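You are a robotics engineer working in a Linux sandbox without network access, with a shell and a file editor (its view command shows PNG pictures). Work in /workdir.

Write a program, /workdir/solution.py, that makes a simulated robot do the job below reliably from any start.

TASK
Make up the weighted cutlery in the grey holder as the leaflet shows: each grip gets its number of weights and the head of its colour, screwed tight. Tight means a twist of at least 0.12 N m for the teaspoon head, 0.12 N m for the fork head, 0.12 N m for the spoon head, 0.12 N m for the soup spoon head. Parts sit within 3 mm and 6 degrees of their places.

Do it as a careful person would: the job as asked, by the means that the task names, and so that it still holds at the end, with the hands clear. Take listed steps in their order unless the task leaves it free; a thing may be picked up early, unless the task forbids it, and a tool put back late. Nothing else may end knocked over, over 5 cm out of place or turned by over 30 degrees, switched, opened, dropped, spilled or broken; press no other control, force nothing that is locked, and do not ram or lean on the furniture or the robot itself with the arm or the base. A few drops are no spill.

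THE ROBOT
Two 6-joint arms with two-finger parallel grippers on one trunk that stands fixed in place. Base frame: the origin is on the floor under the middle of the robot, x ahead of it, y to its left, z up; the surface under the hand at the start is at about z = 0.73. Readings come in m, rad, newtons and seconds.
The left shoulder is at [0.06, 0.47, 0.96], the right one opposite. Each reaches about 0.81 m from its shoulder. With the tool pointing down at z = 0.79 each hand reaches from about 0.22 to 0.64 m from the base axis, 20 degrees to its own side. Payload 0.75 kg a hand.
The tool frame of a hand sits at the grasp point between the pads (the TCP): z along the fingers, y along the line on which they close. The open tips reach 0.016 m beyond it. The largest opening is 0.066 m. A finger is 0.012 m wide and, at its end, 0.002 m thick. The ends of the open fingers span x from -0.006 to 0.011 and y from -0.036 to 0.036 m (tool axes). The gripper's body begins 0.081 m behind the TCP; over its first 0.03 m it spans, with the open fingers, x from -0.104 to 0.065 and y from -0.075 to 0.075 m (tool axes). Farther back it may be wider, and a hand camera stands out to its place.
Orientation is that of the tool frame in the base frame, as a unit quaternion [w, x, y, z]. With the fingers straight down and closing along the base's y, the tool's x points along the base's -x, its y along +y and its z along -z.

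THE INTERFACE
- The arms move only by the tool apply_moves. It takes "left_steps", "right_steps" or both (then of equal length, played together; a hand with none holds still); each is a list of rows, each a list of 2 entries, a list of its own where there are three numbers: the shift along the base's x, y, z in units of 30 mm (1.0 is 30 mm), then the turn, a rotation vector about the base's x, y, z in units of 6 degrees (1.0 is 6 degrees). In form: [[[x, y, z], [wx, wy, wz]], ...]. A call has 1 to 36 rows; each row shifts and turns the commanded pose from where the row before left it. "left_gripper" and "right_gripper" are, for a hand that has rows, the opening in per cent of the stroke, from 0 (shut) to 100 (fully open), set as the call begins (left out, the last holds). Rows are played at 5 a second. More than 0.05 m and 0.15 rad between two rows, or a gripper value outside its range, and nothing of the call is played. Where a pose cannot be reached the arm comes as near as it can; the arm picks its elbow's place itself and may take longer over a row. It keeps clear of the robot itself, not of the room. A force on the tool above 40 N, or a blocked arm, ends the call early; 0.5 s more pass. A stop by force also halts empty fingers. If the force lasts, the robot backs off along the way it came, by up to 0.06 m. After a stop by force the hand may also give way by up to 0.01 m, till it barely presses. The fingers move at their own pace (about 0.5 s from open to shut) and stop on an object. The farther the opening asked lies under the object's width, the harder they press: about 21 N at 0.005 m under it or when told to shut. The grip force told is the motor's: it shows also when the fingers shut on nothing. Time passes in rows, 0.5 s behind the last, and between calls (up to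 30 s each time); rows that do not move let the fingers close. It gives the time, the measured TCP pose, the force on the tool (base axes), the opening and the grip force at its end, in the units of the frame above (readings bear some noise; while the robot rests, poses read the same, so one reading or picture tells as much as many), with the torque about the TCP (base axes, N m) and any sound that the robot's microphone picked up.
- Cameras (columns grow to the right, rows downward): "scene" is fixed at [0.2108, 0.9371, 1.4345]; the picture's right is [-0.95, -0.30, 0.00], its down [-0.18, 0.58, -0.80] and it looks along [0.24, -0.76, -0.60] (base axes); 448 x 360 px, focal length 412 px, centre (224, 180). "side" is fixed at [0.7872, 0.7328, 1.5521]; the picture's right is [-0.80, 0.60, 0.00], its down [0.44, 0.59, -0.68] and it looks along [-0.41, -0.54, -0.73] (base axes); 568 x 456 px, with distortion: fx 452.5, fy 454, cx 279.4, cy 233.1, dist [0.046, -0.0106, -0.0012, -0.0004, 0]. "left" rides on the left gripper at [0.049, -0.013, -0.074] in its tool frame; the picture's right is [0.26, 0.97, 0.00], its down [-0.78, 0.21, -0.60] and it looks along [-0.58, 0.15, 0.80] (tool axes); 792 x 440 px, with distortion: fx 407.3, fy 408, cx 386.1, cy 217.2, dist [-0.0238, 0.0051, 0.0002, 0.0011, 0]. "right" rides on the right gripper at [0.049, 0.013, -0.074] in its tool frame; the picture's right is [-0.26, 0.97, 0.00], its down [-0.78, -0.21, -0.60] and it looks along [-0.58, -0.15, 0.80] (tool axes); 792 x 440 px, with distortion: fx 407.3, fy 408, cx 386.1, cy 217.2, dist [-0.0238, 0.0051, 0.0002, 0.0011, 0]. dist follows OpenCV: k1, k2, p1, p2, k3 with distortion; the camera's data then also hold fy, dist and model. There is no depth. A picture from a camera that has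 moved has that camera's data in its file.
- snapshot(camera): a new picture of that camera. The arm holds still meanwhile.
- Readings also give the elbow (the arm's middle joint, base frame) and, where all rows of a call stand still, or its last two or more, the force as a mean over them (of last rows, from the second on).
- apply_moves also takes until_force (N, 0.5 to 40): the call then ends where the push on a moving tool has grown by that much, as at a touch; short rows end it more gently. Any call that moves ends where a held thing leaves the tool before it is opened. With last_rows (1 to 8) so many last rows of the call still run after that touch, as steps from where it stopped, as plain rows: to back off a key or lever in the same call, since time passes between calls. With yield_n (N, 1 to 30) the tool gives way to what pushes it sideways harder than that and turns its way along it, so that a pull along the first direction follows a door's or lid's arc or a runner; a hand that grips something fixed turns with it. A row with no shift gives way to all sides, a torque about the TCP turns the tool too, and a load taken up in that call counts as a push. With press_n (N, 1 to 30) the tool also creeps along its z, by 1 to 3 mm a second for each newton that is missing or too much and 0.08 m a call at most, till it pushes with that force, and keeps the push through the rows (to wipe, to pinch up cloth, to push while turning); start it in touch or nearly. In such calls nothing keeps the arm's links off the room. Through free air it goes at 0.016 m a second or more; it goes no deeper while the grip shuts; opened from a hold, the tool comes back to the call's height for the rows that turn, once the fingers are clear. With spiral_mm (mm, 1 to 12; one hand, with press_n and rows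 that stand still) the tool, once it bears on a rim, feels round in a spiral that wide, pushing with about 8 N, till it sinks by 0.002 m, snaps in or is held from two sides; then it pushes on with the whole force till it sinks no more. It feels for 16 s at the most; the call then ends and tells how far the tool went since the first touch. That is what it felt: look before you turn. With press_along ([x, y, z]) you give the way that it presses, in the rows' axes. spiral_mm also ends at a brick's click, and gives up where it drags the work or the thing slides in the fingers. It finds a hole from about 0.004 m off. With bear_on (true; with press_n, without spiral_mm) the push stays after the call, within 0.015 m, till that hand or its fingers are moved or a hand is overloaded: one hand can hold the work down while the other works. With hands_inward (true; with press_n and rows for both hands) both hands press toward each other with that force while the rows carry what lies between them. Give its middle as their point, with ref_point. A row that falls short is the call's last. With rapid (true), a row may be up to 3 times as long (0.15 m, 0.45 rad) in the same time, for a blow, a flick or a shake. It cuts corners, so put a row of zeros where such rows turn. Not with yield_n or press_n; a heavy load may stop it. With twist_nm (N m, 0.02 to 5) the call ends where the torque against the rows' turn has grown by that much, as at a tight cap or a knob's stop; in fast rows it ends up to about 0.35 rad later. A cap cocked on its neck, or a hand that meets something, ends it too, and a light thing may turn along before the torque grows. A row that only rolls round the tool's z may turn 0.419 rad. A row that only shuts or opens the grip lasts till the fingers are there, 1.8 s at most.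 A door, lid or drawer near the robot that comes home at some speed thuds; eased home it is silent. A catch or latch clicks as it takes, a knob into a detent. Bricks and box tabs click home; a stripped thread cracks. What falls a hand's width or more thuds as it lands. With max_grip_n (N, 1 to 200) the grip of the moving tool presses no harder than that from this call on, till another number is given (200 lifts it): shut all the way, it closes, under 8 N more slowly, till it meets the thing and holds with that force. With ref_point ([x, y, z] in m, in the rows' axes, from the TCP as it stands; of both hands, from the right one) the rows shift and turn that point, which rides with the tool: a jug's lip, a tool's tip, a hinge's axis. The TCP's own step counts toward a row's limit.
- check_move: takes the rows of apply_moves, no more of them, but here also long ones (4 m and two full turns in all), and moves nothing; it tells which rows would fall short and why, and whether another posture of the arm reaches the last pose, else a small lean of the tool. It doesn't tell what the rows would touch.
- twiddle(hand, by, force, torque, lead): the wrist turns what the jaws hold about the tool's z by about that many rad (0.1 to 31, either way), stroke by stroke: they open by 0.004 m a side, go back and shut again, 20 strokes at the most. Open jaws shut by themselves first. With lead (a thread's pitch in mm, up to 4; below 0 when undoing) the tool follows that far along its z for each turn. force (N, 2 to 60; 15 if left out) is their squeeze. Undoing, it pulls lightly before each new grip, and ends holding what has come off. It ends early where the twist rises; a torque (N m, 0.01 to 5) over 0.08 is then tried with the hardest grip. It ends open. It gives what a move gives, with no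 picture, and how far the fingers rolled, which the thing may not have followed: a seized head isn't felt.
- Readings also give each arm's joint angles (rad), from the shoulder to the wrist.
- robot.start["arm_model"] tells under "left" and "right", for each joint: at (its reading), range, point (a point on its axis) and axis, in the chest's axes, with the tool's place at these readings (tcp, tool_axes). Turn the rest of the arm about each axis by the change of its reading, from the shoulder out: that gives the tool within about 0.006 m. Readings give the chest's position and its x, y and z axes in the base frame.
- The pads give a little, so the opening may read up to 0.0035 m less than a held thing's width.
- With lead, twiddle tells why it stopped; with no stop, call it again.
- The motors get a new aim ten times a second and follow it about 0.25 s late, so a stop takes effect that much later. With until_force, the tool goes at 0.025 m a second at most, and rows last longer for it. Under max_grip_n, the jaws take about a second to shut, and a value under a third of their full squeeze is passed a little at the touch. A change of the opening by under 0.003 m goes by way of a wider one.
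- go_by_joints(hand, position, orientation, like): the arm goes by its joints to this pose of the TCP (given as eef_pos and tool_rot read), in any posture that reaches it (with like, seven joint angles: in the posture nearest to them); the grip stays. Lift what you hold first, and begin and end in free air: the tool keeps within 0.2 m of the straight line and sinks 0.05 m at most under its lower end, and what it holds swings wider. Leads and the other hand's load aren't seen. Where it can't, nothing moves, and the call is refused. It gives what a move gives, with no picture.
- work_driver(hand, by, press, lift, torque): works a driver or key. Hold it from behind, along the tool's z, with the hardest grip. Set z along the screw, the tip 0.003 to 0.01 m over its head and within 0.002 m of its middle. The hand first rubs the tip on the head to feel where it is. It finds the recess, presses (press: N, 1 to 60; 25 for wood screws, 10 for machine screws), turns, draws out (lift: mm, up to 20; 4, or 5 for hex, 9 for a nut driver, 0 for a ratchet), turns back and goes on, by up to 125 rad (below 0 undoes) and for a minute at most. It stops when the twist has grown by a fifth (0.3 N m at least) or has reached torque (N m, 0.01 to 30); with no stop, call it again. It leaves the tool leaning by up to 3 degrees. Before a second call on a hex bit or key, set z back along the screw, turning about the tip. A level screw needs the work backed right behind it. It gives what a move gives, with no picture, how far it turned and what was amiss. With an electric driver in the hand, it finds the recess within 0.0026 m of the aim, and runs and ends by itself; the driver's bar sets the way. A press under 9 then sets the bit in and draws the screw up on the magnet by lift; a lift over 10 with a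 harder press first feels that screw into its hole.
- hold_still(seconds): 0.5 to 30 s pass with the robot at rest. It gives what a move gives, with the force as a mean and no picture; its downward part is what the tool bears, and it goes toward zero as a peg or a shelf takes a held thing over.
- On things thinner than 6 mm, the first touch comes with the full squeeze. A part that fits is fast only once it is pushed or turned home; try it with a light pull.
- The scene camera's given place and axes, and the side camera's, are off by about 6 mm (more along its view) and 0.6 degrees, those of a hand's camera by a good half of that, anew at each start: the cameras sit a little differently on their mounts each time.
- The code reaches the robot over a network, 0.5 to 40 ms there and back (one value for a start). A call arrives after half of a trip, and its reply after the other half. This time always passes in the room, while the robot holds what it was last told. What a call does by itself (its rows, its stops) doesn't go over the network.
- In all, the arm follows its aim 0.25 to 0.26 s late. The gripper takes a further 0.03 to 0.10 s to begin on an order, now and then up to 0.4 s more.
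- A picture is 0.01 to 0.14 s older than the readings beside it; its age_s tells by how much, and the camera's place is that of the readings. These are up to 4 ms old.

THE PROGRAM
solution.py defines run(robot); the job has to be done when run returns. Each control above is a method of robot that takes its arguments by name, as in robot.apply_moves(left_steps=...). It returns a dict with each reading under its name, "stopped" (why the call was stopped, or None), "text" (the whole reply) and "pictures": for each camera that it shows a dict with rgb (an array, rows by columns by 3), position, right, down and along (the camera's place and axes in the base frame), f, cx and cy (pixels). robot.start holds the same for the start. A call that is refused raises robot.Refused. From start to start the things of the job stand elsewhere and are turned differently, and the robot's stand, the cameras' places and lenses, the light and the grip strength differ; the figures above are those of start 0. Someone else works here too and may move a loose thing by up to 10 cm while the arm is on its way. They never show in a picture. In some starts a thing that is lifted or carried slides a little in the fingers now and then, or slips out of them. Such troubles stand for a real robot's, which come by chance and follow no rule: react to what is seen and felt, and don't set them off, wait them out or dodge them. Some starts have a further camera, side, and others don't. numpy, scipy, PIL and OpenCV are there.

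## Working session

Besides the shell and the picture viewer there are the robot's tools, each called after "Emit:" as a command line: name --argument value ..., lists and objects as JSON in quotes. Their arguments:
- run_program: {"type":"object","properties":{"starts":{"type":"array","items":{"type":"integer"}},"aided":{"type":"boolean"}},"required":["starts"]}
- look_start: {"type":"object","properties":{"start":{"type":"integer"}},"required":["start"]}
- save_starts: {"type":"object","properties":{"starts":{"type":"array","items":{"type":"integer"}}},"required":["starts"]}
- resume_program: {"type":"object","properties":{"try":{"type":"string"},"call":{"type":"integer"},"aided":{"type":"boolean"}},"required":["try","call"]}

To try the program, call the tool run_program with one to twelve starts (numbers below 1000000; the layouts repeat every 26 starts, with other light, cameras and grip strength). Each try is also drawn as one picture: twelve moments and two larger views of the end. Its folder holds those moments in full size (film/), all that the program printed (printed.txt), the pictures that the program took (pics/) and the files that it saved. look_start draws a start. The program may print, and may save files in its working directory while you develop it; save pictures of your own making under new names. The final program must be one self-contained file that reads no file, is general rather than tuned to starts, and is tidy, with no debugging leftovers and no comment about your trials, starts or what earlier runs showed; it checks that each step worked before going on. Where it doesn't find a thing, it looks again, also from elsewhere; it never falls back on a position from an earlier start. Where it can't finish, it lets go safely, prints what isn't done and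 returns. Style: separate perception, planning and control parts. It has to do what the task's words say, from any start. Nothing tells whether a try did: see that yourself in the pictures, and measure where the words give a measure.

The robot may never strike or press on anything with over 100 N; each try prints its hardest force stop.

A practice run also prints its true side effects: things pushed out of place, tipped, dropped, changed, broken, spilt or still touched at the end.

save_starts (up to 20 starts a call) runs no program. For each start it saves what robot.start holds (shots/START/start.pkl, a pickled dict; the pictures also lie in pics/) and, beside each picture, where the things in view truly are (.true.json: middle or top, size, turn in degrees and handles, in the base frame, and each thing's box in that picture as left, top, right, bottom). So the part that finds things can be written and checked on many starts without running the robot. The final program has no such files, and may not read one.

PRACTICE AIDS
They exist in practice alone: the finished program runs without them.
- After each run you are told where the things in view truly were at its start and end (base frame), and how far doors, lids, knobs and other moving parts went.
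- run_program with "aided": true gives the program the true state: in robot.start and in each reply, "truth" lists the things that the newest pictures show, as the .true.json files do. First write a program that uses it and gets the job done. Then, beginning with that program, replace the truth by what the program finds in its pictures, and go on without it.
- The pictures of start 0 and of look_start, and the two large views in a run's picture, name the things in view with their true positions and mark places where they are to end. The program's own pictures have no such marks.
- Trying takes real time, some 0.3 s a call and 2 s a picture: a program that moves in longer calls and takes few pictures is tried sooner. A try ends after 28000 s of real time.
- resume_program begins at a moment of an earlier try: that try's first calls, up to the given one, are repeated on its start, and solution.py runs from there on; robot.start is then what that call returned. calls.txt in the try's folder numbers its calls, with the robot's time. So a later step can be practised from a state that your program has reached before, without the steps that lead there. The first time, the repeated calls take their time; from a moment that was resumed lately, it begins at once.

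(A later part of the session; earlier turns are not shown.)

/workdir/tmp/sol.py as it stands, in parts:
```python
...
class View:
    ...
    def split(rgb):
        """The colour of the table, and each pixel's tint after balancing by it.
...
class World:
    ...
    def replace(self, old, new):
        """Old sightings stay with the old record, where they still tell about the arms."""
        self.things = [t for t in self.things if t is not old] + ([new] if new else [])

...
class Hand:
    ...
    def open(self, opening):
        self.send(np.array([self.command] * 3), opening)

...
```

Emit:
run_program --starts '[1032,1033,1034,1035,1036,1037,1038,1039,1043,1044,1050,1053]'

```text
start 1032: the program ran to its end; ended at 1774 s after 966 calls; force stops 0; side effects: none; picture: runs/033_start1032/film.png
truly, at the start (base frame, m): cutlery grip middle [0.558, 0.336, 0.784], turned -22.0 degrees; grip weight middle [0.581, 0.083, 0.74], turned 63.0 degrees; cutlery grip middle [0.523, 0.392, 0.784], turned 83.0 degrees; grip weight middle [0.459, 0.241, 0.74], turned -48.0 degrees; grip weight middle [0.537, -0.243, 0.74], turned 101.0 degrees; cutlery grip middle [0.634, 0.263, 0.784], turned 125.0 degrees; grip weight middle [0.686, 0.361, 0.74], turned 81.0 degrees; grip weight middle [0.507, -0.168, 0.74], turned -57.0 degrees; grip weight middle [0.576, 0.015, 0.74], turned 11.0 degrees; cutlery grip middle [0.367, 0.208, 0.784], turned 138.0 degrees; grip weight middle [0.444, -0.037, 0.74], turned 12.0 degrees; grip weight middle [0.283, 0.353, 0.74], turned 178.0 degrees; grip weight middle [0.338, -0.012, 0.74], turned 138.0 degrees; grip weight middle [0.498, 0.486, 0.74], turned 107.0 degrees; teaspoon head middle [0.451, 0.021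, 0.781], turned -153.0 degrees; fork head middle [0.598, -0.133, 0.799], turned -83.0 degrees
truly, at the end (base frame, m): cutlery grip middle [0.52, 0.174, 0.792], turned -2.0 degrees; grip weight middle [0.52, 0.041, 0.774], turned 53.0 degrees; cutlery grip middle [0.52, 0.108, 0.792], turned 89.0 degrees; grip weight middle [0.521, 0.041, 0.754], turned 7.0 degrees; grip weight middle [0.52, -0.024, 0.814], turned 144.0 degrees; cutlery grip middle [0.52, 0.042, 0.792], turned 88.0 degrees; grip weight middle [0.519, 0.109, 0.754], turned 76.0 degrees; grip weight middle [0.519, -0.025, 0.774], turned -62.0 degrees; cutlery grip middle [0.52, -0.024, 0.792], turned 179.0 degrees; grip weight middle [0.52, 0.109, 0.774], turned -103.0 degrees; grip weight middle [0.52, 0.041, 0.794], turned 156.0 degrees; grip weight middle [0.519, 0.174, 0.754], turned 106.0 degrees; teaspoon head middle [0.52, 0.174, 0.883], turned 127.0 degrees; fork head middle [0.52, 0.108, 0.894], turned 86.0 degrees; spoon head middle [0.52, 0.042, 0.892], turned -107.0 degrees; soup spoon head middle [0.52, -0.024, 0.888], turned -78.0 degrees
Setback: the green head can't be brought to its place as it is held
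Setback: things have shifted by the green head
Setback: the collar was not gripped
Done.

start 1033: the program ran to its end; ended at 1641 s after 793 calls; force stops 0; side effects: none; picture: runs/033_start1033/film.png
truly, at the start (base frame, m): cutlery grip middle [0.566, 0.052, 0.784], turned 30.0 degrees; grip weight middle [0.522, -0.167, 0.74], turned 1.0 degrees; cutlery grip middle [0.329, 0.168, 0.784], turned 54.0 degrees; grip weight middle [0.39, 0.043, 0.74], turned 178.0 degrees; grip weight middle [0.268, -0.34, 0.74], turned -19.0 degrees; cutlery grip middle [0.523, 0.265, 0.784], turned 52.0 degrees; grip weight middle [0.435, 0.316, 0.74], turned 175.0 degrees; grip weight middle [0.368, 0.3, 0.74], turned 174.0 degrees; cutlery grip middle [0.356, -0.047, 0.784], turned -141.0 degrees; grip weight middle [0.623, -0.096, 0.74], turned 13.0 degrees; grip weight middle [0.455, 0.182, 0.74], turned -118.0 degrees; grip weight middle [0.583, -0.181, 0.74], turned -67.0 degrees; grip weight middle [0.471, 0.389, 0.74], turned -115.0 degrees; teaspoon head middle [0.388, -0.113, 0.781], turned -10.0 degrees; fork head middle [0.563, -0.242, 0.799], turned -102.0 degrees; spoon head middle [0.373, -0.324, 0.79], turned -128.0 degrees
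truly, at the end (base frame, m): cutlery grip middle [0.47, 0.074, 0.792], turned 88.0 degrees; grip weight middle [0.471, -0.125, 0.774], turned -60.0 degrees; cutlery grip middle [0.47, 0.008, 0.792], turned -2.0 degrees; grip weight middle [0.47, -0.125, 0.814], turned -19.0 degrees; cutlery grip middle [0.47, -0.058, 0.792], turned 88.0 degrees; grip weight middle [0.47, 0.007, 0.754], turned 131.0 degrees; grip weight middle [0.47, 0.007, 0.774], turned -81.0 degrees; cutlery grip middle [0.47, -0.124, 0.792], turned 179.0 degrees; grip weight middle [0.47, -0.059, 0.794], turned 7.0 degrees; grip weight middle [0.47, -0.058, 0.754], turned -35.0 degrees; grip weight middle [0.47, -0.125, 0.794], turned -18.0 degrees; grip weight middle [0.469, 0.074, 0.754], turned -118.0 degrees; teaspoon head middle [0.47, 0.074, 0.883], turned -52.0 degrees; fork head middle [0.47, 0.008, 0.894], turned -175.0 degrees; spoon head middle [0.47, -0.058, 0.892], turned 70.0 degrees; soup spoon head middle [0.47, -0.124, 0.888], turned 92.0 degrees
Setback: the brass weight is not where it was
Setback: the arm was stopped on its way
Done.

start 1034: the program ran to its end; ended at 1661 s after 856 calls; force stops 0; side effects: none; picture: runs/033_start1034/film.png
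truly, at the start (base frame, m): cutlery grip middle [0.484, 0.376, 0.784], turned -109.0 degrees; grip weight middle [0.536, -0.251, 0.74], turned 173.0 degrees; cutlery grip middle [0.593, 0.391, 0.784], turned -15.0 degrees; grip weight middle [0.63, 0.081, 0.74], turned 102.0 degrees; grip weight middle [0.402, 0.03, 0.74], turned -18.0 degrees; cutlery grip middle [0.613, 0.203, 0.784], turned 75.0 degrees; grip weight middle [0.587, 0.084, 0.74], turned -78.0 degrees; grip weight middle [0.456, -0.126, 0.74], turned -79.0 degrees; grip weight middle [0.388, 0.445, 0.74], turned 160.0 degrees; cutlery grip middle [0.493, 0.213, 0.784], turned -8.0 degrees; grip weight middle [0.436, -0.079, 0.74], turned 10.0 degrees; grip weight middle [0.727, 0.327, 0.74], turned -153.0 degrees; grip weight middle [0.323, -0.34, 0.74], turned 132.0 degrees; grip weight middle [0.58, -0.001, 0.74], turned -15.0 degrees; teaspoon head middle [0.597, -0.418, 0.781], turned 133.0 degrees; fork head middle [0.589, -0.169, 0.799], turned -79.0 degrees
truly, at the end (base frame, m): cutlery grip middle [0.52, 0.124, 0.792], turned -92.0 degrees; grip weight middle [0.52, -0.074, 0.794], turned 36.0 degrees; cutlery grip middle [0.52, 0.058, 0.792], turned -1.0 degrees; grip weight middle [0.52, 0.057, 0.774], turned -96.0 degrees; grip weight middle [0.52, -0.008, 0.774], turned 29.0 degrees; cutlery grip middle [0.52, -0.008, 0.792], turned -2.0 degrees; grip weight middle [0.519, -0.008, 0.754], turned -152.0 degrees; grip weight middle [0.52, -0.074, 0.774], turned -80.0 degrees; cutlery grip middle [0.52, -0.074, 0.792], turned -2.0 degrees; grip weight middle [0.52, -0.008, 0.794], turned 9.0 degrees; grip weight middle [0.52, 0.057, 0.754], turned 125.0 degrees; grip weight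 middle [0.52, -0.074, 0.814], turned -131.0 degrees; grip weight middle [0.52, -0.074, 0.754], turned -21.0 degrees; teaspoon head middle [0.52, 0.124, 0.883], turned -129.0 degrees; fork head middle [0.52, 0.058, 0.894], turned -108.0 degrees; spoon head middle [0.52, -0.008, 0.892], turned 7.0 degrees
Setback: the red grip can't be brought to its place as it is held
Setback: things have shifted by the green head
Setback: things have shifted by the yellow head
Done.

start 1035: the program ran to its end; ended at 1593 s after 824 calls; force stops 0; side effects: none; picture: runs/033_start1035/film.png
truly, at the start (base frame, m): cutlery grip middle [0.463, 0.246, 0.784], turned -87.0 degrees; grip weight middle [0.386, 0.029, 0.74], turned -119.0 degrees; cutlery grip middle [0.678, 0.495, 0.784], turned -143.0 degrees; grip weight middle [0.54, 0.131, 0.74], turned 42.0 degrees; grip weight middle [0.557, -0.084, 0.74], turned 100.0 degrees; cutlery grip middle [0.593, 0.087, 0.784], turned 1.0 degrees; grip weight middle [0.617, 0.478, 0.74], turned 142.0 degrees; grip weight middle [0.624, -0.117, 0.74], turned 48.0 degrees; grip weight middle [0.372, 0.176, 0.74], turned 147.0 degrees; cutlery grip middle [0.308, 0.218, 0.784], turned -65.0 degrees; grip weight middle [0.536, 0.052, 0.74], turned 124.0 degrees; grip weight middle [0.495, 0.338, 0.74], turned 47.0 degrees; grip weight middle [0.52, -0.408, 0.74], turned 77.0 degrees; grip weight middle [0.638, 0.138, 0.74], turned 78.0 degrees; teaspoon head middle [0.329, -0.176, 0.781], turned -26.0 degrees; fork head middle [0.483, -0.122, 0.799], turned -88.0 degrees
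truly, at the end (base frame, m): cutlery grip middle [0.47, 0.174, 0.792], turned -91.0 degrees; grip weight middle [0.471, 0.041, 0.794], turned -111.0 degrees; cutlery grip middle [0.47, 0.108, 0.792], turned 178.0 degrees; grip weight middle [0.471, 0.041, 0.774], turned 32.0 degrees; grip weight middle [0.471, -0.024, 0.814], turned 52.0 degrees; cutlery grip middle [0.47, 0.042, 0.792], turned -2.0 degrees; grip weight middle [0.469, 0.175, 0.754], turned 111.0 degrees; grip weight middle [0.47, -0.023, 0.774], turned 11.0 degrees; grip weight middle [0.47, 0.108, 0.774], turned -169.0 degrees; cutlery grip middle [0.47, -0.024, 0.792], turned -2.0 degrees; grip weight middle [0.469, -0.024, 0.754], turned 77.0 degrees; grip weight middle [0.47, 0.109, 0.754], turned 57.0 degrees; grip weight middle [0.47, -0.023, 0.794], turned 122.0 degrees; grip weight middle [0.471, 0.043, 0.754], turned 44.0 degrees; teaspoon head middle [0.47, 0.174, 0.883], turned -26.0 degrees; fork head middle [0.47, 0.108, 0.894], turned -104.0 degrees
Done.

start 1036: the program ran to its end; ended at 1618 s after 832 calls; force stops 0; side effects: none; picture: runs/033_start1036/film.png
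truly, at the start (base frame, m): cutlery grip middle [0.288, 0.464, 0.784], turned 11.0 degrees; grip weight middle [0.387, 0.222, 0.74], turned 126.0 degrees; cutlery grip middle [0.347, 0.439, 0.784], turned 170.0 degrees; grip weight middle [0.558, 0.258, 0.74], turned 94.0 degrees; grip weight middle [0.386, 0.013, 0.74], turned -153.0 degrees; cutlery grip middle [0.589, 0.576, 0.784], turned 129.0 degrees; grip weight middle [0.58, 0.139, 0.74], turned 34.0 degrees; grip weight middle [0.394, -0.216, 0.74], turned -42.0 degrees; grip weight middle [0.511, 0.179, 0.74], turned 72.0 degrees; cutlery grip middle [0.501, 0.329, 0.784], turned -103.0 degrees; grip weight middle [0.354, 0.104, 0.74], turned -35.0 degrees; grip weight middle [0.444, 0.498, 0.74], turned -36.0 degrees; grip weight middle [0.533, 0.017, 0.74], turned -93.0 degrees; grip weight middle [0.7, 0.315, 0.74], turned -168.0 degrees; teaspoon head middle [0.662, -0.296, 0.781], turned 0.0 degrees; fork head middle [0.563, -0.115, 0.799], turned -102.0 degrees
truly, at the end (base frame, m): cutlery grip middle [0.47, 0.174, 0.792], turned -1.0 degrees; grip weight middle [0.471, 0.042, 0.754], turned 122.0 degrees; cutlery grip middle [0.47, 0.107, 0.792], turned 180.0 degrees; grip weight middle [0.47, 0.108, 0.774], turned 126.0 degrees; grip weight middle [0.469, -0.024, 0.774], turned -147.0 degrees; cutlery grip middle [0.47, 0.042, 0.792], turned -2.0 degrees; grip weight middle [0.47, 0.043, 0.794], turned 55.0 degrees; grip weight middle [0.469, -0.024, 0.814], turned -25.0 degrees; grip weight middle [0.47, 0.042, 0.774], turned -153.0 degrees; cutlery grip middle [0.47, -0.024, 0.792], turned 88.0 degrees; grip weight middle [0.47, -0.024, 0.754], turned -76.0 degrees; grip weight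 middle [0.469, -0.025, 0.794], turned -120.0 degrees; grip weight middle [0.47, 0.106, 0.754], turned -96.0 degrees; teaspoon head middle [0.47, 0.174, 0.883], turned 19.0 degrees; fork head middle [0.47, 0.107, 0.894], turned -92.0 degrees; spoon head middle [0.47, 0.042, 0.892], turned -158.0 degrees
Done.

start 1037: the program ran to its end; ended at 1978 s after 1003 calls; force stops 0; side effects: none; picture: runs/033_start1037/film.png
truly, at the start (base frame, m): cutlery grip middle [0.614, 0.119, 0.784], turned -155.0 degrees; grip weight middle [0.523, -0.213, 0.74], turned -90.0 degrees; cutlery grip middle [0.631, 0.27, 0.784], turned -5.0 degrees; grip weight middle [0.412, 0.069, 0.74], turned -69.0 degrees; grip weight middle [0.349, 0.052, 0.74], turned -50.0 degrees; cutlery grip middle [0.679, 0.516, 0.784], turned -177.0 degrees; grip weight middle [0.37, 0.323, 0.74], turned 20.0 degrees; grip weight middle [0.525, -0.132, 0.74], turned -138.0 degrees; grip weight middle [0.529, 0.484, 0.74], turned -142.0 degrees; cutlery grip middle [0.37, 0.128, 0.784], turned 99.0 degrees; grip weight middle [0.424, 0.133, 0.74], turned -156.0 degrees; grip weight middle [0.426, 0.203, 0.74], turned 54.0 degrees; grip weight middle [0.419, 0.012, 0.74], turned 56.0 degrees; grip weight middle [0.724, 0.413, 0.74], turned -159.0 degrees; teaspoon head middle [0.3, -0.155, 0.781], turned -180.0 degrees; fork head middle [0.641, -0.092, 0.799], turned -101.0 degrees
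truly, at the end (base frame, m): cutlery grip middle [0.52, 0.174, 0.792], turned -92.0 degrees; grip weight middle [0.519, -0.025, 0.814], turned -87.0 degrees; cutlery grip middle [0.52, 0.108, 0.792], turned -2.0 degrees; grip weight middle [0.519, 0.042, 0.794], turned -62.0 degrees; grip weight middle [0.519, -0.024, 0.754], turned 40.0 degrees; cutlery grip middle [0.52, 0.042, 0.792], turned 90.0 degrees; grip weight middle [0.52, 0.109, 0.774], turned -27.0 degrees; grip weight middle [0.519, -0.025, 0.794], turned -133.0 degrees; grip weight middle [0.52, 0.175, 0.754], turned 179.0 degrees; cutlery grip middle [0.52, -0.024, 0.792], turned -1.0 degrees; grip weight middle [0.519, 0.042, 0.774], turned -145.0 degrees; grip weight middle [0.519, 0.042, 0.754], turned 33.0 degrees; grip weight middle [0.519, -0.025, 0.774], turned 79.0 degrees; grip weight middle [0.521, 0.108, 0.754], turned 171.0 degrees; teaspoon head middle [0.52, 0.174, 0.883], turned 50.0 degrees; fork head middle [0.52, 0.108, 0.894], turned -2.0 degrees
Setback: the green head can't be brought to its place as it is held
Setback: things have shifted by the green head
Setback: things have shifted by the yellow head
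Setback: things have shifted by the yellow head
Done.

start 1038: the program ran to its end; ended at 1663 s after 880 calls; force stops 0; side effects: none; picture: runs/033_start1038/film.png
truly, at the start (base frame, m): cutlery grip middle [0.458, 0.411, 0.784], turned -6.0 degrees; grip weight middle [0.527, -0.127, 0.74], turned -167.0 degrees; cutlery grip middle [0.349, 0.299, 0.784], turned 158.0 degrees; grip weight middle [0.457, 0.363, 0.74], turned -82.0 degrees; grip weight middle [0.428, -0.237, 0.74], turned 47.0 degrees; cutlery grip middle [0.413, 0.272, 0.784], turned 142.0 degrees; grip weight middle [0.581, 0.213, 0.74], turned -119.0 degrees; grip weight middle [0.691, -0.268, 0.74], turned -174.0 degrees; grip weight middle [0.35, 0.161, 0.74], turned 44.0 degrees; cutlery grip middle [0.409, 0.175, 0.784], turned -98.0 degrees; grip weight middle [0.394, -0.19, 0.74], turned -2.0 degrees; grip weight middle [0.66, 0.138, 0.74], turned -128.0 degrees; grip weight middle [0.516, -0.3, 0.74], turned 131.0 degrees; grip weight middle [0.511, 0.363, 0.74], turned 139.0 degrees; teaspoon head middle [0.625, 0.058, 0.781], turned -14.0 degrees; fork head middle [0.59, -0.111, 0.799], turned -90.0 degrees
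truly, at the end (base frame, m): cutlery grip middle [0.52, 0.174, 0.792], turned -3.0 degrees; grip weight middle [0.519, -0.024, 0.814], turned 78.0 degrees; cutlery grip middle [0.52, 0.108, 0.792], turned -180.0 degrees; grip weight middle [0.52, 0.107, 0.754], turned -59.0 degrees; grip weight middle [0.52, -0.023, 0.754], turned 7.0 degrees; cutlery grip middle [0.52, 0.042, 0.792], turned -2.0 degrees; grip weight middle [0.52, 0.108, 0.774], turned -1.0 degrees; grip weight middle [0.52, -0.024, 0.774], turned -151.0 degrees; grip weight middle [0.521, 0.042, 0.774], turned -36.0 degrees; cutlery grip middle [0.52, -0.024, 0.792], turned 88.0 degrees; grip weight middle [0.521, 0.042, 0.794], turned 128.0 degrees; grip weight middle [0.521, 0.041, 0.754], turned -149.0 degrees; grip weight middle [0.52, -0.024, 0.794], turned 99.0 degrees; grip weight middle [0.521, 0.174, 0.754], turned 58.0 degrees; teaspoon head middle [0.52, 0.174, 0.883], turned 84.0 degrees; fork head middle [0.52, 0.108, 0.894], turned -146.0 degrees
Setback: the brass weight can't be brought to its place as it is held
Setback: things have shifted by the blue head
Done.

start 1039: the program ran to its end; ended at 1574 s after 825 calls; force stops 0; side effects: none; picture: runs/033_start1039/film.png
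truly, at the start (base frame, m): cutlery grip middle [0.709, 0.285, 0.784], turned -96.0 degrees; grip weight middle [0.577, -0.111, 0.74], turned -90.0 degrees; cutlery grip middle [0.409, 0.287, 0.784], turned 91.0 degrees; grip weight middle [0.552, 0.38, 0.74], turned 141.0 degrees; grip weight middle [0.712, -0.376, 0.74], turned -33.0 degrees; cutlery grip middle [0.393, 0.15, 0.784], turned -58.0 degrees; grip weight middle [0.577, 0.431, 0.74], turned 22.0 degrees; grip weight middle [0.269, -0.336, 0.74], turned -11.0 degrees; grip weight middle [0.654, 0.16, 0.74], turned 88.0 degrees; cutlery grip middle [0.444, 0.126, 0.784], turned -179.0 degrees; grip weight middle [0.533, -0.108, 0.74], turned 67.0 degrees; grip weight middle [0.614, 0.136, 0.74], turned -137.0 degrees; grip weight middle [0.383, -0.113, 0.74], turned -169.0 degrees; grip weight middle [0.46, 0.251, 0.74], turned 61.0 degrees; teaspoon head middle [0.383, -0.243, 0.781], turned 43.0 degrees; fork head middle [0.556, -0.194, 0.799], turned -94.0 degrees
truly, at the end (base frame, m): cutlery grip middle [0.47, 0.074, 0.792], turned 179.0 degrees; grip weight middle [0.47, -0.125, 0.814], turned -115.0 degrees; cutlery grip middle [0.47, 0.008, 0.792], turned 89.0 degrees; grip weight middle [0.47, 0.009, 0.754], turned 60.0 degrees; grip weight middle [0.469, -0.124, 0.754], turned -15.0 degrees; cutlery grip middle [0.47, -0.058, 0.792], turned 178.0 degrees; grip weight middle [0.469, 0.074, 0.754], turned -62.0 degrees; grip weight middle [0.469, -0.124, 0.774], turned 25.0 degrees; grip weight middle [0.47, -0.057, 0.754], turned 56.0 degrees; cutlery grip middle [0.47, -0.124, 0.792], turned 89.0 degrees; grip weight middle [0.47, -0.125, 0.794], turned -34.0 degrees; grip weight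 middle [0.47, -0.057, 0.774], turned -178.0 degrees; grip weight middle [0.47, -0.059, 0.794], turned -161.0 degrees; grip weight middle [0.47, 0.009, 0.774], turned 50.0 degrees; teaspoon head middle [0.47, 0.074, 0.883], turned -66.0 degrees; fork head middle [0.47, 0.008, 0.894], turned -23.0 degrees
Setback: the arm was stopped on its way
Setback: the green head can't be brought to its place as it is held
Setback: things have shifted by the green head
Setback: things have shifted by the yellow head
Done.

start 1043: the program ran to its end; ended at 1642 s after 838 calls; force stops 0; side effects: none; picture: runs/033_start1043/film.png
truly, at the start (base frame, m): cutlery grip middle [0.476, 0.356, 0.784], turned 144.0 degrees; grip weight middle [0.631, 0.047, 0.74], turned 121.0 degrees; cutlery grip middle [0.57, 0.423, 0.784], turned -64.0 degrees; grip weight middle [0.601, 0.1, 0.74], turned 133.0 degrees; grip weight middle [0.314, -0.223, 0.74], turned -137.0 degrees; cutlery grip middle [0.609, -0.02, 0.784], turned -164.0 degrees; grip weight middle [0.39, 0.056, 0.74], turned -2.0 degrees; grip weight middle [0.271, -0.208, 0.74], turned -46.0 degrees; grip weight middle [0.579, 0.31, 0.74], turned -85.0 degrees; cutlery grip middle [0.556, 0.239, 0.784], turned -24.0 degrees; grip weight middle [0.347, 0.107, 0.74], turned -17.0 degrees; grip weight middle [0.618, 0.23, 0.74], turned 168.0 degrees; grip weight middle [0.422, -0.1, 0.74], turned -77.0 degrees; grip weight middle [0.231, 0.269, 0.74], turned 118.0 degrees; teaspoon head middle [0.358, -0.133, 0.781], turned 46.0 degrees; fork head middle [0.594, -0.136, 0.799], turned -103.0 degrees
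truly, at the end (base frame, m): cutlery grip middle [0.47, 0.173, 0.792], turned -180.0 degrees; grip weight middle [0.47, -0.023, 0.754], turned 166.0 degrees; cutlery grip middle [0.47, 0.108, 0.792], turned -92.0 degrees; grip weight middle [0.471, 0.042, 0.774], turned 101.0 degrees; grip weight middle [0.471, -0.024, 0.814], turned -155.0 degrees; cutlery grip middle [0.47, 0.042, 0.792], turned -92.0 degrees; grip weight middle [0.471, 0.042, 0.794], turned -52.0 degrees; grip weight middle [0.471, -0.024, 0.794], turned -147.0 degrees; grip weight middle [0.469, 0.173, 0.754], turned -60.0 degrees; cutlery grip middle [0.47, -0.024, 0.792], turned -92.0 degrees; grip weight middle [0.47, 0.043, 0.754], turned 27.0 degrees; grip weight middle [0.469, 0.108, 0.774], turned -178.0 degrees; grip weight middle [0.471, -0.024, 0.774], turned -15.0 degrees; grip weight middle [0.469, 0.108, 0.754], turned -69.0 degrees; teaspoon head middle [0.47, 0.173, 0.883], turned -3.0 degrees; fork head middle [0.47, 0.108, 0.894], turned -93.0 degrees
Setback: the red head is not where it was left
Setback: things have shifted by the green head
Done.

start 1044: the program ran to its end; ended at 2121 s after 1147 calls; force stops 0; side effects: none; picture: runs/033_start1044/film.png
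truly, at the start (base frame, m): cutlery grip middle [0.355, 0.244, 0.784], turned 152.0 degrees; grip weight middle [0.407, 0.096, 0.74], turned 18.0 degrees; cutlery grip middle [0.385, 0.394, 0.784], turned 178.0 degrees; grip weight middle [0.671, 0.128, 0.74], turned 93.0 degrees; grip weight middle [0.4, -0.031, 0.74], turned -72.0 degrees; cutlery grip middle [0.701, 0.519, 0.784], turned -25.0 degrees; grip weight middle [0.445, 0.312, 0.74], turned 111.0 degrees; grip weight middle [0.43, -0.161, 0.74], turned 79.0 degrees; grip weight middle [0.632, 0.485, 0.74], turned -8.0 degrees; cutlery grip middle [0.426, 0.187, 0.784], turned -85.0 degrees; grip weight middle [0.536, -0.342, 0.74], turned -50.0 degrees; grip weight middle [0.519, 0.538, 0.74], turned -78.0 degrees; grip weight middle [0.586, -0.349, 0.74], turned -161.0 degrees; grip weight middle [0.579, 0.241, 0.74], turned -34.0 degrees; teaspoon head middle [0.606, 0.074, 0.781], turned -146.0 degrees; fork head middle [0.59, -0.094, 0.799], turned -91.0 degrees
truly, at the end (base frame, m): cutlery grip middle [0.52, 0.174, 0.792], turned 178.0 degrees; grip weight middle [0.52, 0.042, 0.794], turned 59.0 degrees; cutlery grip middle [0.52, 0.108, 0.792], turned 179.0 degrees; grip weight middle [0.52, 0.042, 0.774], turned 34.0 degrees; grip weight middle [0.521, -0.024, 0.754], turned -131.0 degrees; cutlery grip middle [0.52, 0.042, 0.792], turned -90.0 degrees; grip weight middle [0.52, 0.107, 0.774], turned -151.0 degrees; grip weight middle [0.519, -0.024, 0.774], turned -109.0 degrees; grip weight middle [0.52, 0.108, 0.754], turned 3.0 degrees; cutlery grip middle [0.52, -0.024, 0.792], turned -2.0 degrees; grip weight middle [0.52, -0.024, 0.794], turned -47.0 degrees; grip weight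 middle [0.519, 0.174, 0.754], turned -74.0 degrees; grip weight middle [0.52, -0.024, 0.814], turned -123.0 degrees; grip weight middle [0.52, 0.042, 0.754], turned -10.0 degrees; teaspoon head middle [0.52, 0.174, 0.883], turned -151.0 degrees; fork head middle [0.52, 0.108, 0.894], turned 11.0 degrees
Setback: the arm was stopped on its way
Setback: the arm was stopped on its way
Setback: the green head can't be brought to its place as it is held
Setback: things have shifted by the green head
Setback: the yellow head can't be brought to its place as it is held
Setback: the arm was stopped on its way
Setback: things have shifted by the yellow head
Done.

start 1050: the program ran to its end; ended at 1850 s after 966 calls; force stops 0; side effects: none; picture: runs/033_start1050/film.png
truly, at the start (base frame, m): cutlery grip middle [0.452, 0.405, 0.784], turned 92.0 degrees; grip weight middle [0.666, -0.115, 0.74], turned 124.0 degrees; cutlery grip middle [0.332, 0.414, 0.784], turned -171.0 degrees; grip weight middle [0.624, 0.383, 0.74], turned 161.0 degrees; grip weight middle [0.381, 0.041, 0.74], turned 82.0 degrees; cutlery grip middle [0.57, 0.077, 0.784], turned 69.0 degrees; grip weight middle [0.329, 0.101, 0.74], turned -102.0 degrees; grip weight middle [0.336, -0.039, 0.74], turned -96.0 degrees; grip weight middle [0.376, 0.13, 0.74], turned -43.0 degrees; cutlery grip middle [0.571, 0.475, 0.784], turned 175.0 degrees; grip weight middle [0.612, 0.122, 0.74], turned -133.0 degrees; grip weight middle [0.651, 0.341, 0.74], turned -27.0 degrees; grip weight middle [0.447, -0.104, 0.74], turned 158.0 degrees; grip weight middle [0.627, 0.187, 0.74], turned -104.0 degrees; teaspoon head middle [0.53, -0.289, 0.781], turned -172.0 degrees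; fork head middle [0.587, -0.043, 0.799], turned -108.0 degrees
truly, at the end (base frame, m): cutlery grip middle [0.52, 0.224, 0.792], turned 89.0 degrees; grip weight middle [0.521, 0.026, 0.794], turned 118.0 degrees; cutlery grip middle [0.52, 0.158, 0.792], turned 178.0 degrees; grip weight middle [0.519, 0.223, 0.754], turned 166.0 degrees; grip weight middle [0.519, 0.092, 0.794], turned 56.0 degrees; cutlery grip middle [0.52, 0.092, 0.792], turned 89.0 degrees; grip weight middle [0.52, 0.092, 0.774], turned -82.0 degrees; grip weight middle [0.52, 0.027, 0.754], turned -72.0 degrees; grip weight middle [0.52, 0.091, 0.754], turned -13.0 degrees; cutlery grip middle [0.52, 0.026, 0.792], turned 88.0 degrees; grip weight middle [0.521, 0.026, 0.814], turned 165.0 degrees; grip weight middle [0.52, 0.157, 0.754], turned -59.0 degrees; grip weight middle [0.521, 0.026, 0.774], turned 56.0 degrees; grip weight middle [0.52, 0.157, 0.774], turned 8.0 degrees; teaspoon head middle [0.52, 0.224, 0.883], turned -131.0 degrees; fork head middle [0.52, 0.158, 0.894], turned -9.0 degrees
Done.

start 1053: the program ran to its end; ended at 1526 s after 816 calls; force stops 0; side effects: none; picture: runs/033_start1053/film.png
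truly, at the start (base frame, m): cutlery grip middle [0.523, 0.191, 0.784], turned -49.0 degrees; grip weight middle [0.391, -0.17, 0.74], turned 39.0 degrees; cutlery grip middle [0.573, 0.399, 0.784], turned 120.0 degrees; grip weight middle [0.565, 0.084, 0.74], turned 48.0 degrees; grip weight middle [0.53, -0.062, 0.74], turned 88.0 degrees; cutlery grip middle [0.389, 0.335, 0.784], turned -157.0 degrees; grip weight middle [0.528, 0.111, 0.74], turned -111.0 degrees; grip weight middle [0.48, -0.155, 0.74], turned 108.0 degrees; grip weight middle [0.611, 0.118, 0.74], turned 166.0 degrees; cutlery grip middle [0.607, 0.244, 0.784], turned 7.0 degrees; grip weight middle [0.368, -0.093, 0.74], turned 119.0 degrees; grip weight middle [0.518, 0.292, 0.74], turned 2.0 degrees; grip weight middle [0.349, 0.115, 0.74], turned -80.0 degrees; grip weight middle [0.592, 0.184, 0.74], turned 175.0 degrees; teaspoon head middle [0.63, 0.048, 0.781], turned -179.0 degrees; fork head middle [0.545, -0.122, 0.799], turned -82.0 degrees
truly, at the end (base frame, m): cutlery grip middle [0.47, 0.174, 0.792], turned -2.0 degrees; grip weight middle [0.47, -0.024, 0.794], turned 55.0 degrees; cutlery grip middle [0.47, 0.108, 0.792], turned 88.0 degrees; grip weight middle [0.47, -0.024, 0.774], turned -44.0 degrees; grip weight middle [0.47, -0.025, 0.814], turned 101.0 degrees; cutlery grip middle [0.47, 0.042, 0.792], turned 88.0 degrees; grip weight middle [0.47, 0.043, 0.774], turned -84.0 degrees; grip weight middle [0.469, -0.025, 0.754], turned -124.0 degrees; grip weight middle [0.47, 0.109, 0.774], turned -139.0 degrees; cutlery grip middle [0.47, -0.024, 0.792], turned -92.0 degrees; grip weight middle [0.47, 0.043, 0.794], turned 158.0 degrees; grip weight middle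 [0.469, 0.174, 0.754], turned 21.0 degrees; grip weight middle [0.47, 0.041, 0.754], turned -58.0 degrees; grip weight middle [0.47, 0.108, 0.754], turned 166.0 degrees; teaspoon head middle [0.47, 0.174, 0.883], turned 159.0 degrees; fork head middle [0.47, 0.108, 0.894], turned -73.0 degrees
Done.
```

```bash
cd /workdir; cat tools/ends.py; python3 tools/ends.py 033; head -5 runs/033_start1044/calls.txt; grep -c . runs/033_start1044/calls.txt; grep -n go_by runs/033_start10{33,39,44}/calls.txt | awk -F: '{print $1, $3}' | sed 's/runs.033_start//; s/.calls.txt//' | awk '{printf "%s:%s ", $1,$2}'; ls runs/033_start1044/film
```

```text
import sys,glob
from PIL import Image,ImageDraw
fs=sorted(glob.glob(f'/workdir/runs/{sys.argv[1]}_*/film.png')); W,H=640,400; n=3
out=Image.new('RGB',(W*n,H*((len(fs)+n-1)//n)))
for k,f in enumerate(fs):
    im=Image.open(f).convert('RGB').crop((0,600,640,1000)); ImageDraw.Draw(im).text((4,4),f.split('/')[-2][9:],fill=(255,0,255)); out.paste(im,(W*(k%n),H*(k//n)))
out.save('/workdir/tmp/ends.png')
1 3.7 s apply_moves
2 5.7 s apply_moves
3 5.7 s snapshot
4 9.6 s apply_moves
5 9.6 s snapshot
1147
1033:452 1033:460 1033:467 1033:582 1033:589 1033:684 1033:690 1033:760 1033:771 1033:781 1033:788 1039:295 1039:510 1039:517 1039:599 1039:605 1039:711 1039:717 1039:813 1039:820 1044:226 1044:350 1044:557 1044:562 1044:606 1044:741 1044:748 1044:910 1044:916 1044:1136 1044:1142 00_0s.png
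01_59s.png
02_124s.png
03_195s.png
04_306s.png
05_470s.png
06_763s.png
07_941s.png
08_1167s.png
09_1441s.png
10_1774s.png
11_2121s.png
```

View /workdir/tmp/ends.png

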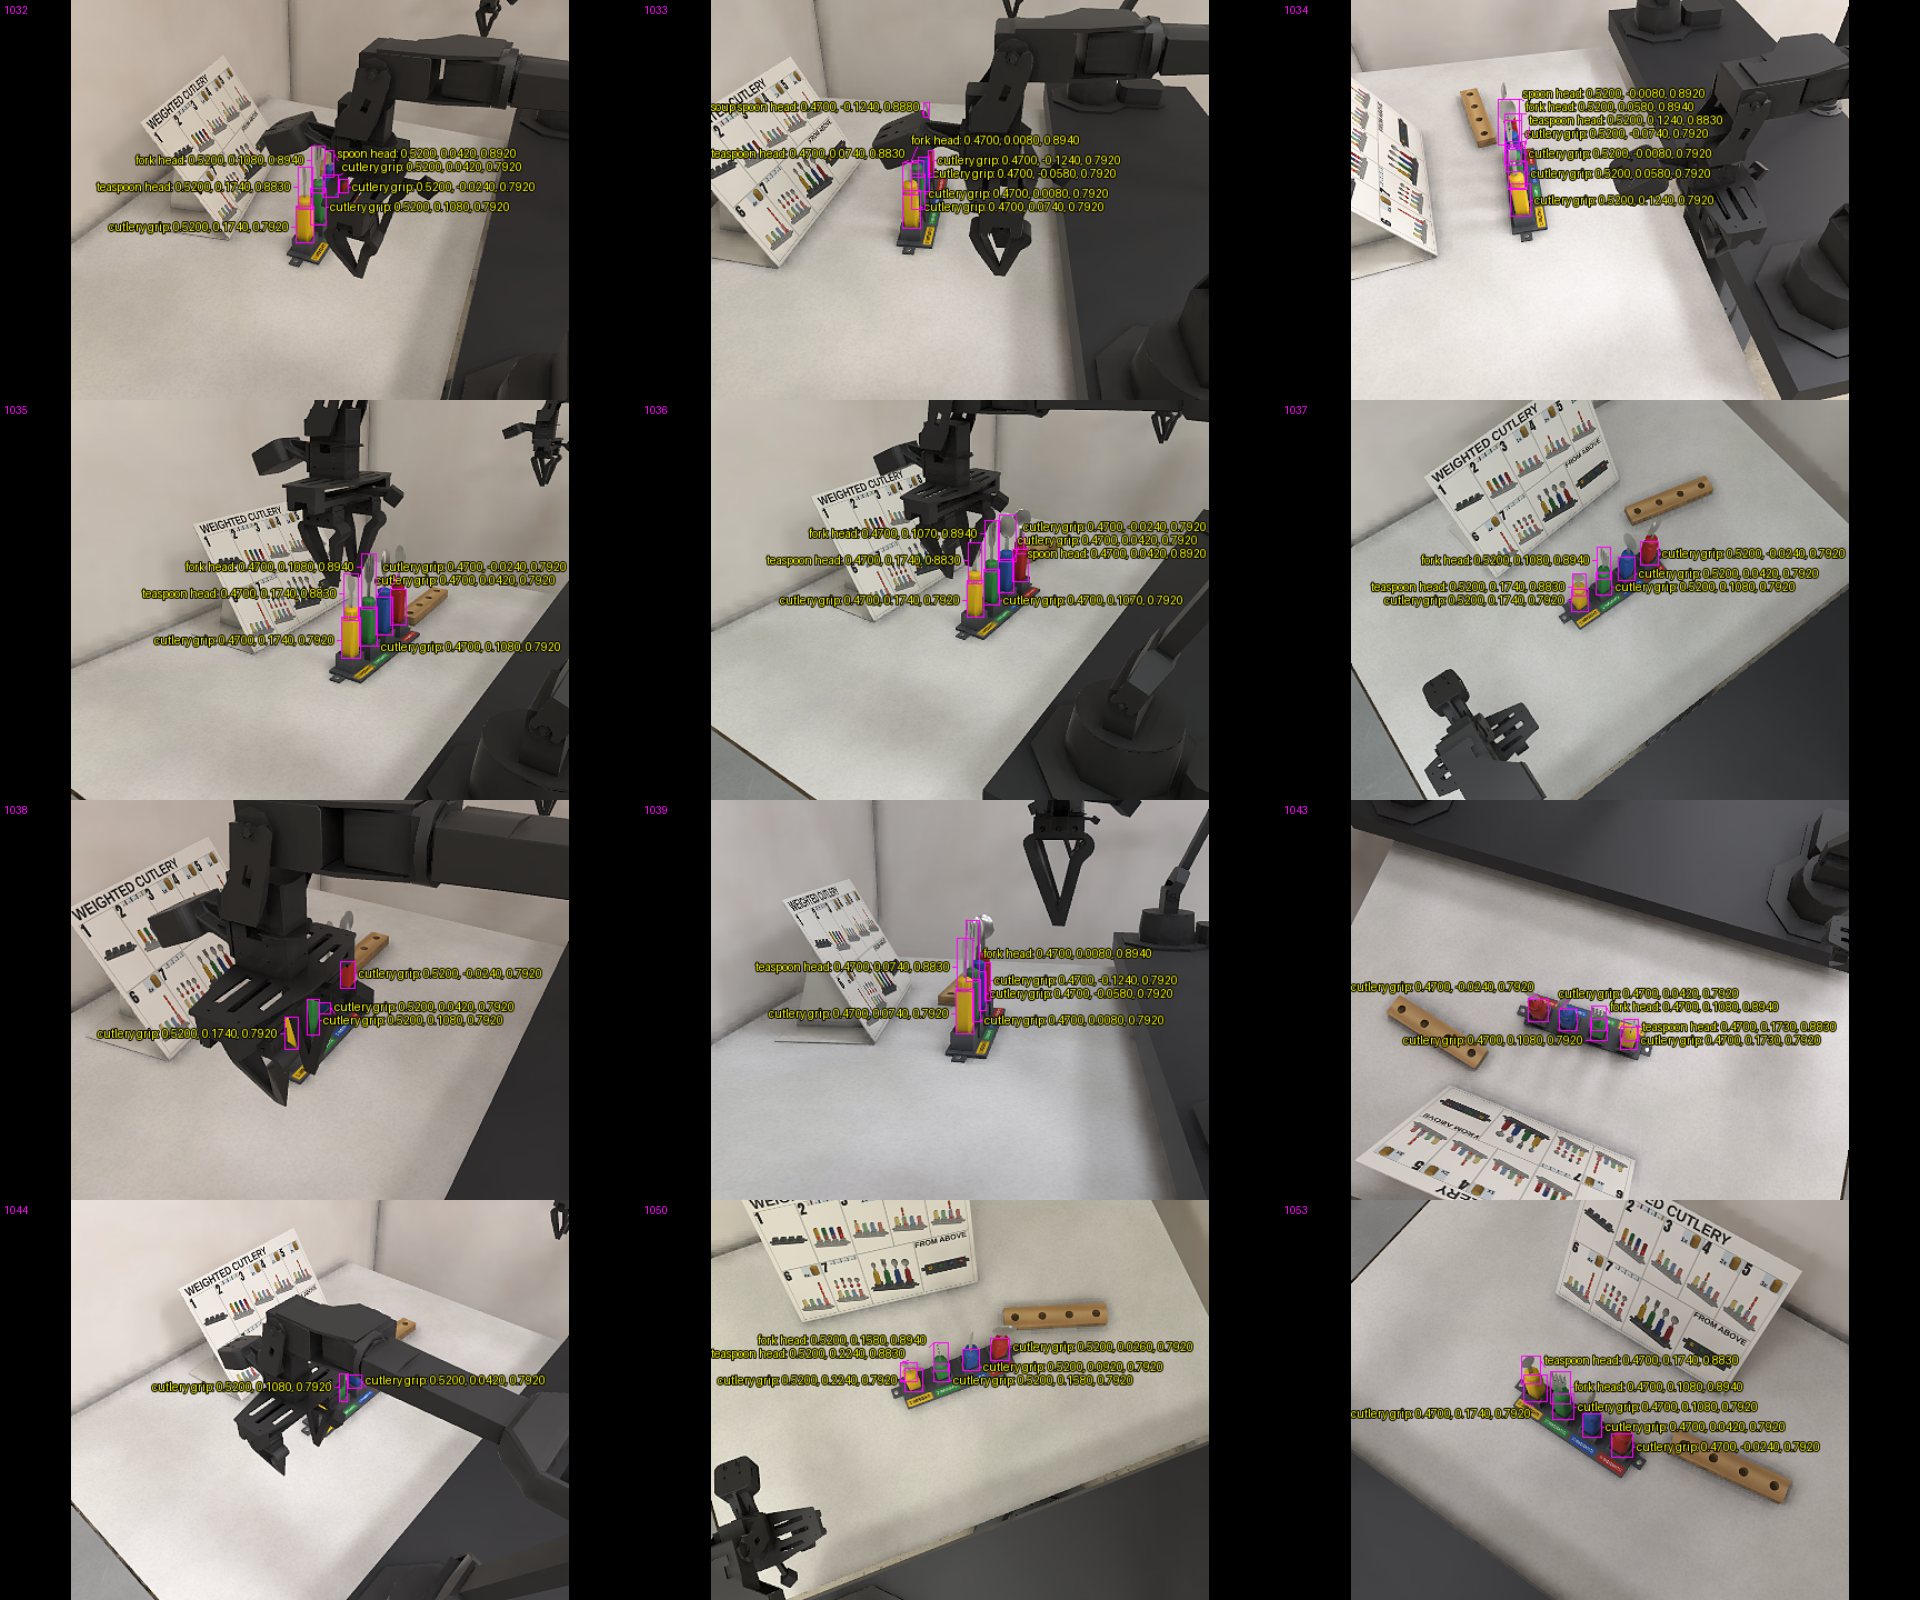

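```bash
cd /workdir; cat > tmp/z4.py <<'E'
import cv2, numpy as np, sys, glob, os
rows=[]
for spec in sys.argv[1:]:
    run,call=spec.split(':'); call=int(call)
    fs=sorted((f for f in glob.glob(f'runs/{run}/pics/*.png') if 'left' in f or 'right' in f), key=lambda f:int(os.path.basename(f).split('_')[0]))
    ns=[int(os.path.basename(f).split('_')[0]) for f in fs]
    k=np.searchsorted(ns,call)
    row=[]
    for f in fs[k-1:k+4]:
        im=cv2.resize(cv2.imread(f),(396,220),interpolation=cv2.INTER_AREA); cv2.putText(im,run[-4:]+' '+os.path.basename(f),(2,14),0,.5,(255,0,255),1); row.append(im)
    row+= [np.zeros_like(row[0])]*(5-len(row))
    rows.append(np.hstack(row))
cv2.imwrite('tmp/v.png',np.vstack(rows))
E
python3 tmp/z4.py 033_start1039:295 033_start1044:226 033_start1044:350 033_start1044:606 033_start1033:452 033_start1033:760; grep -vn "apply_moves$\|snapshot$\|go_by_joints$" runs/033_start10*/calls.txt | head; grep  go_by runs/033_start1032/calls.txt | awk '{printf "%s ", $1}';  ls runs/033_start1032/pics | grep png | sed 's/_.*//' | tail -60 | tr '\n' ' '
```

```text
496 502 576 582 742 748 946 955 961 264 269 275 279 285 289 296 300 305 309 316 321 325 329 339 345 349 355 360 369 373 377 382 391 395 402 406 414 418 422 427 432 437 439 445 449 460 462 557 560 566 570 578 582 641 645 650 654 667 669 709 711 713 716 812 815 821 824 834 837 
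```

View /workdir/tmp/v.png

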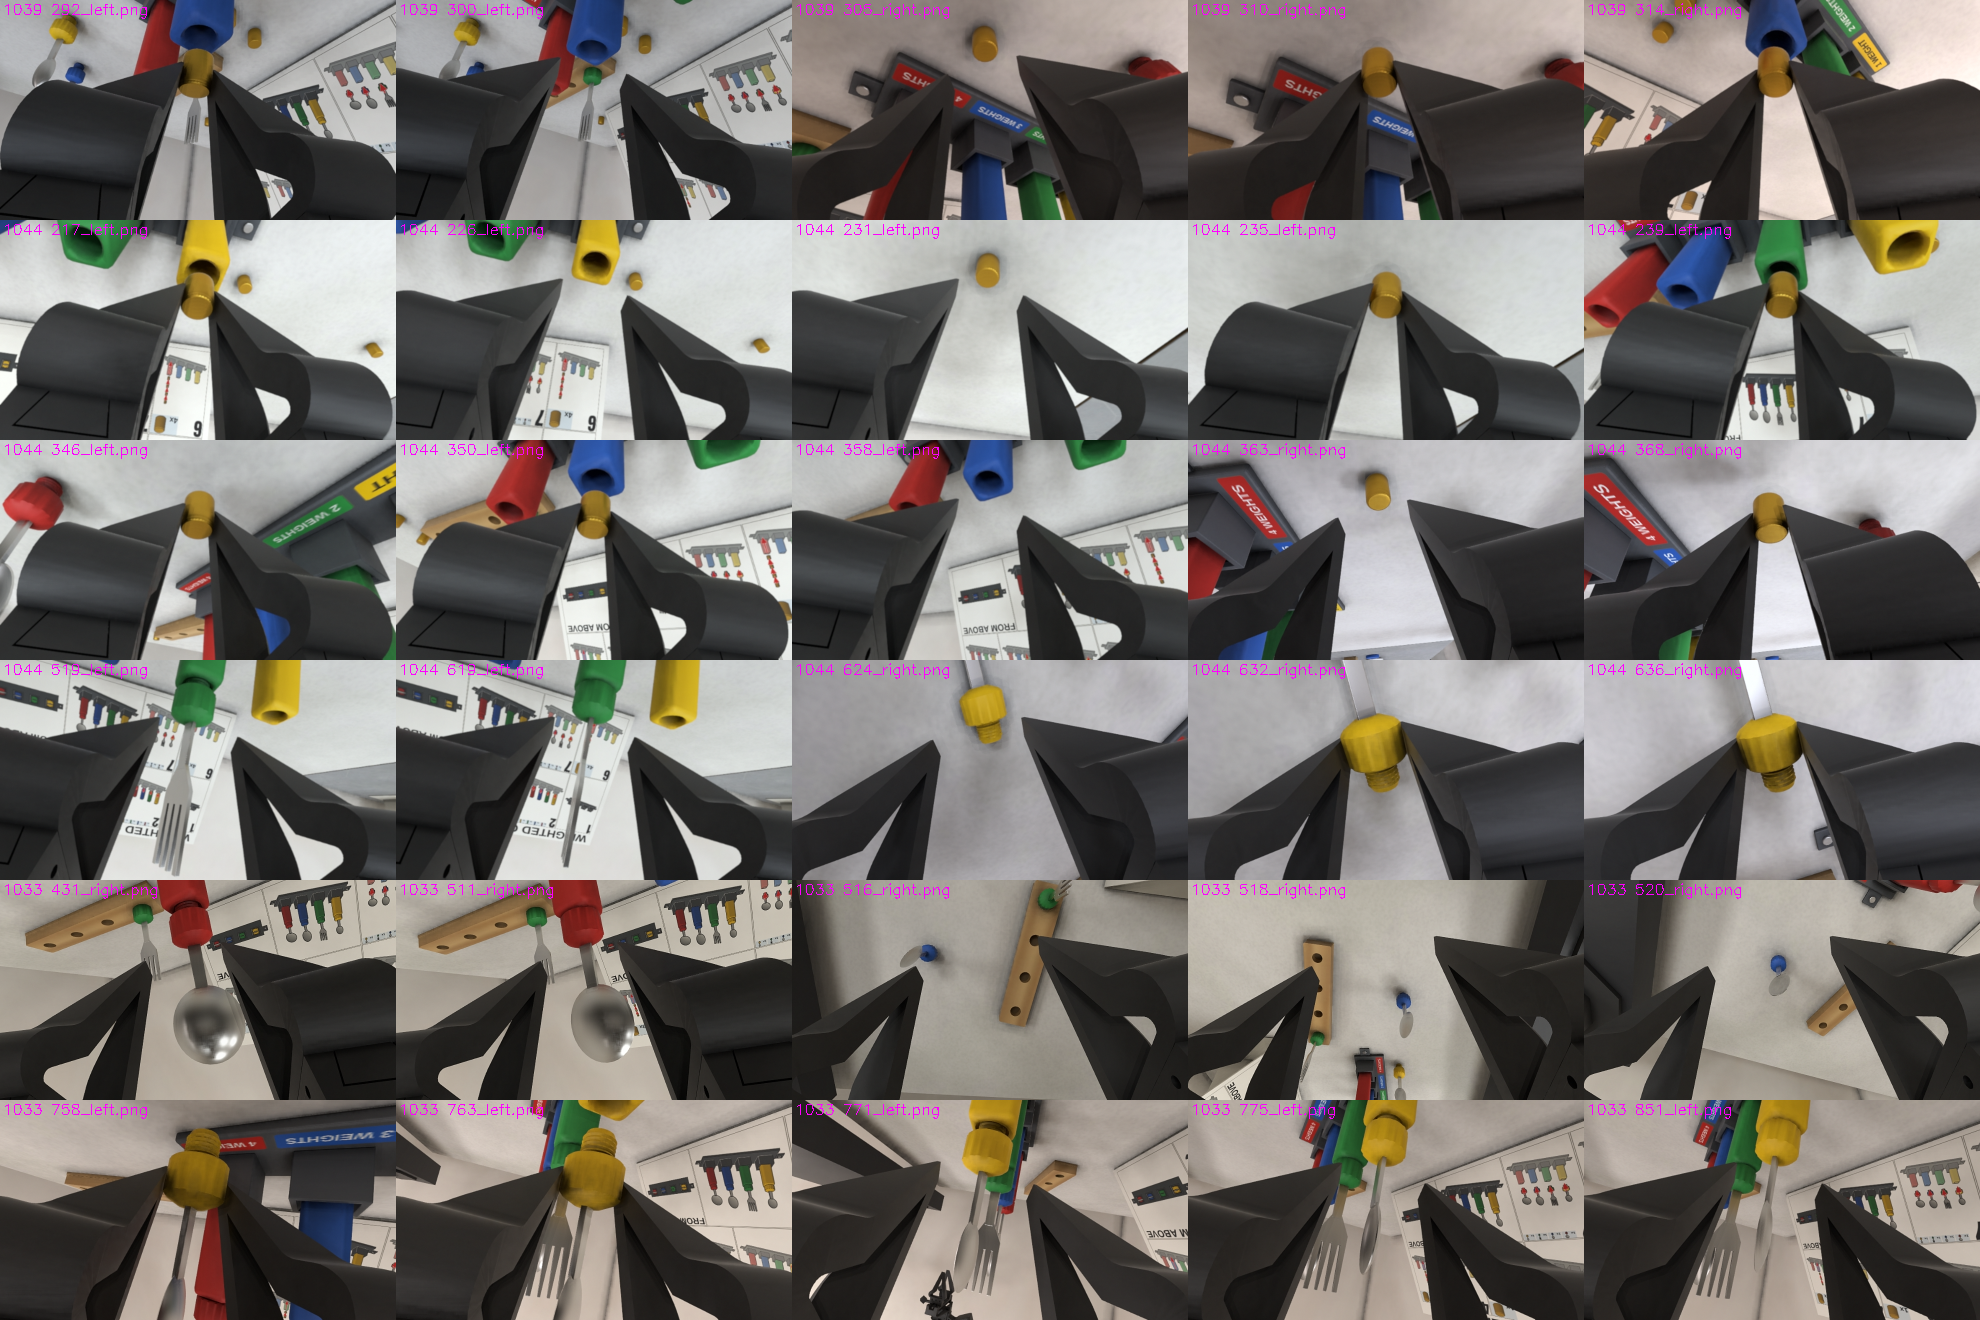

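```bash
cd /workdir; python3 - <<'E'
s=open('tmp/z4.py').read()
s=s.replace("    ns=[int(os.path.basename(f).split('_')[0]) for f in fs]\n","    fs=fs[2:]; ns=[int(l.split()[0]) for l in open(f'runs/{run}/calls.txt') if 'snapshot' in l]; print(len(fs),len(ns))\n").replace("os.path.basename(f),(2","str(ns[fs.index(f)]),(2")
open('tmp/z4.py','w').write(s)
E
python3 tmp/z4.py 033_start1039:295 033_start1044:226 033_start1044:350 033_start1044:606 033_start1033:467 033_start1032:650
```

```text
119 119
153 153
153 153
153 153
107 107
114 114
```

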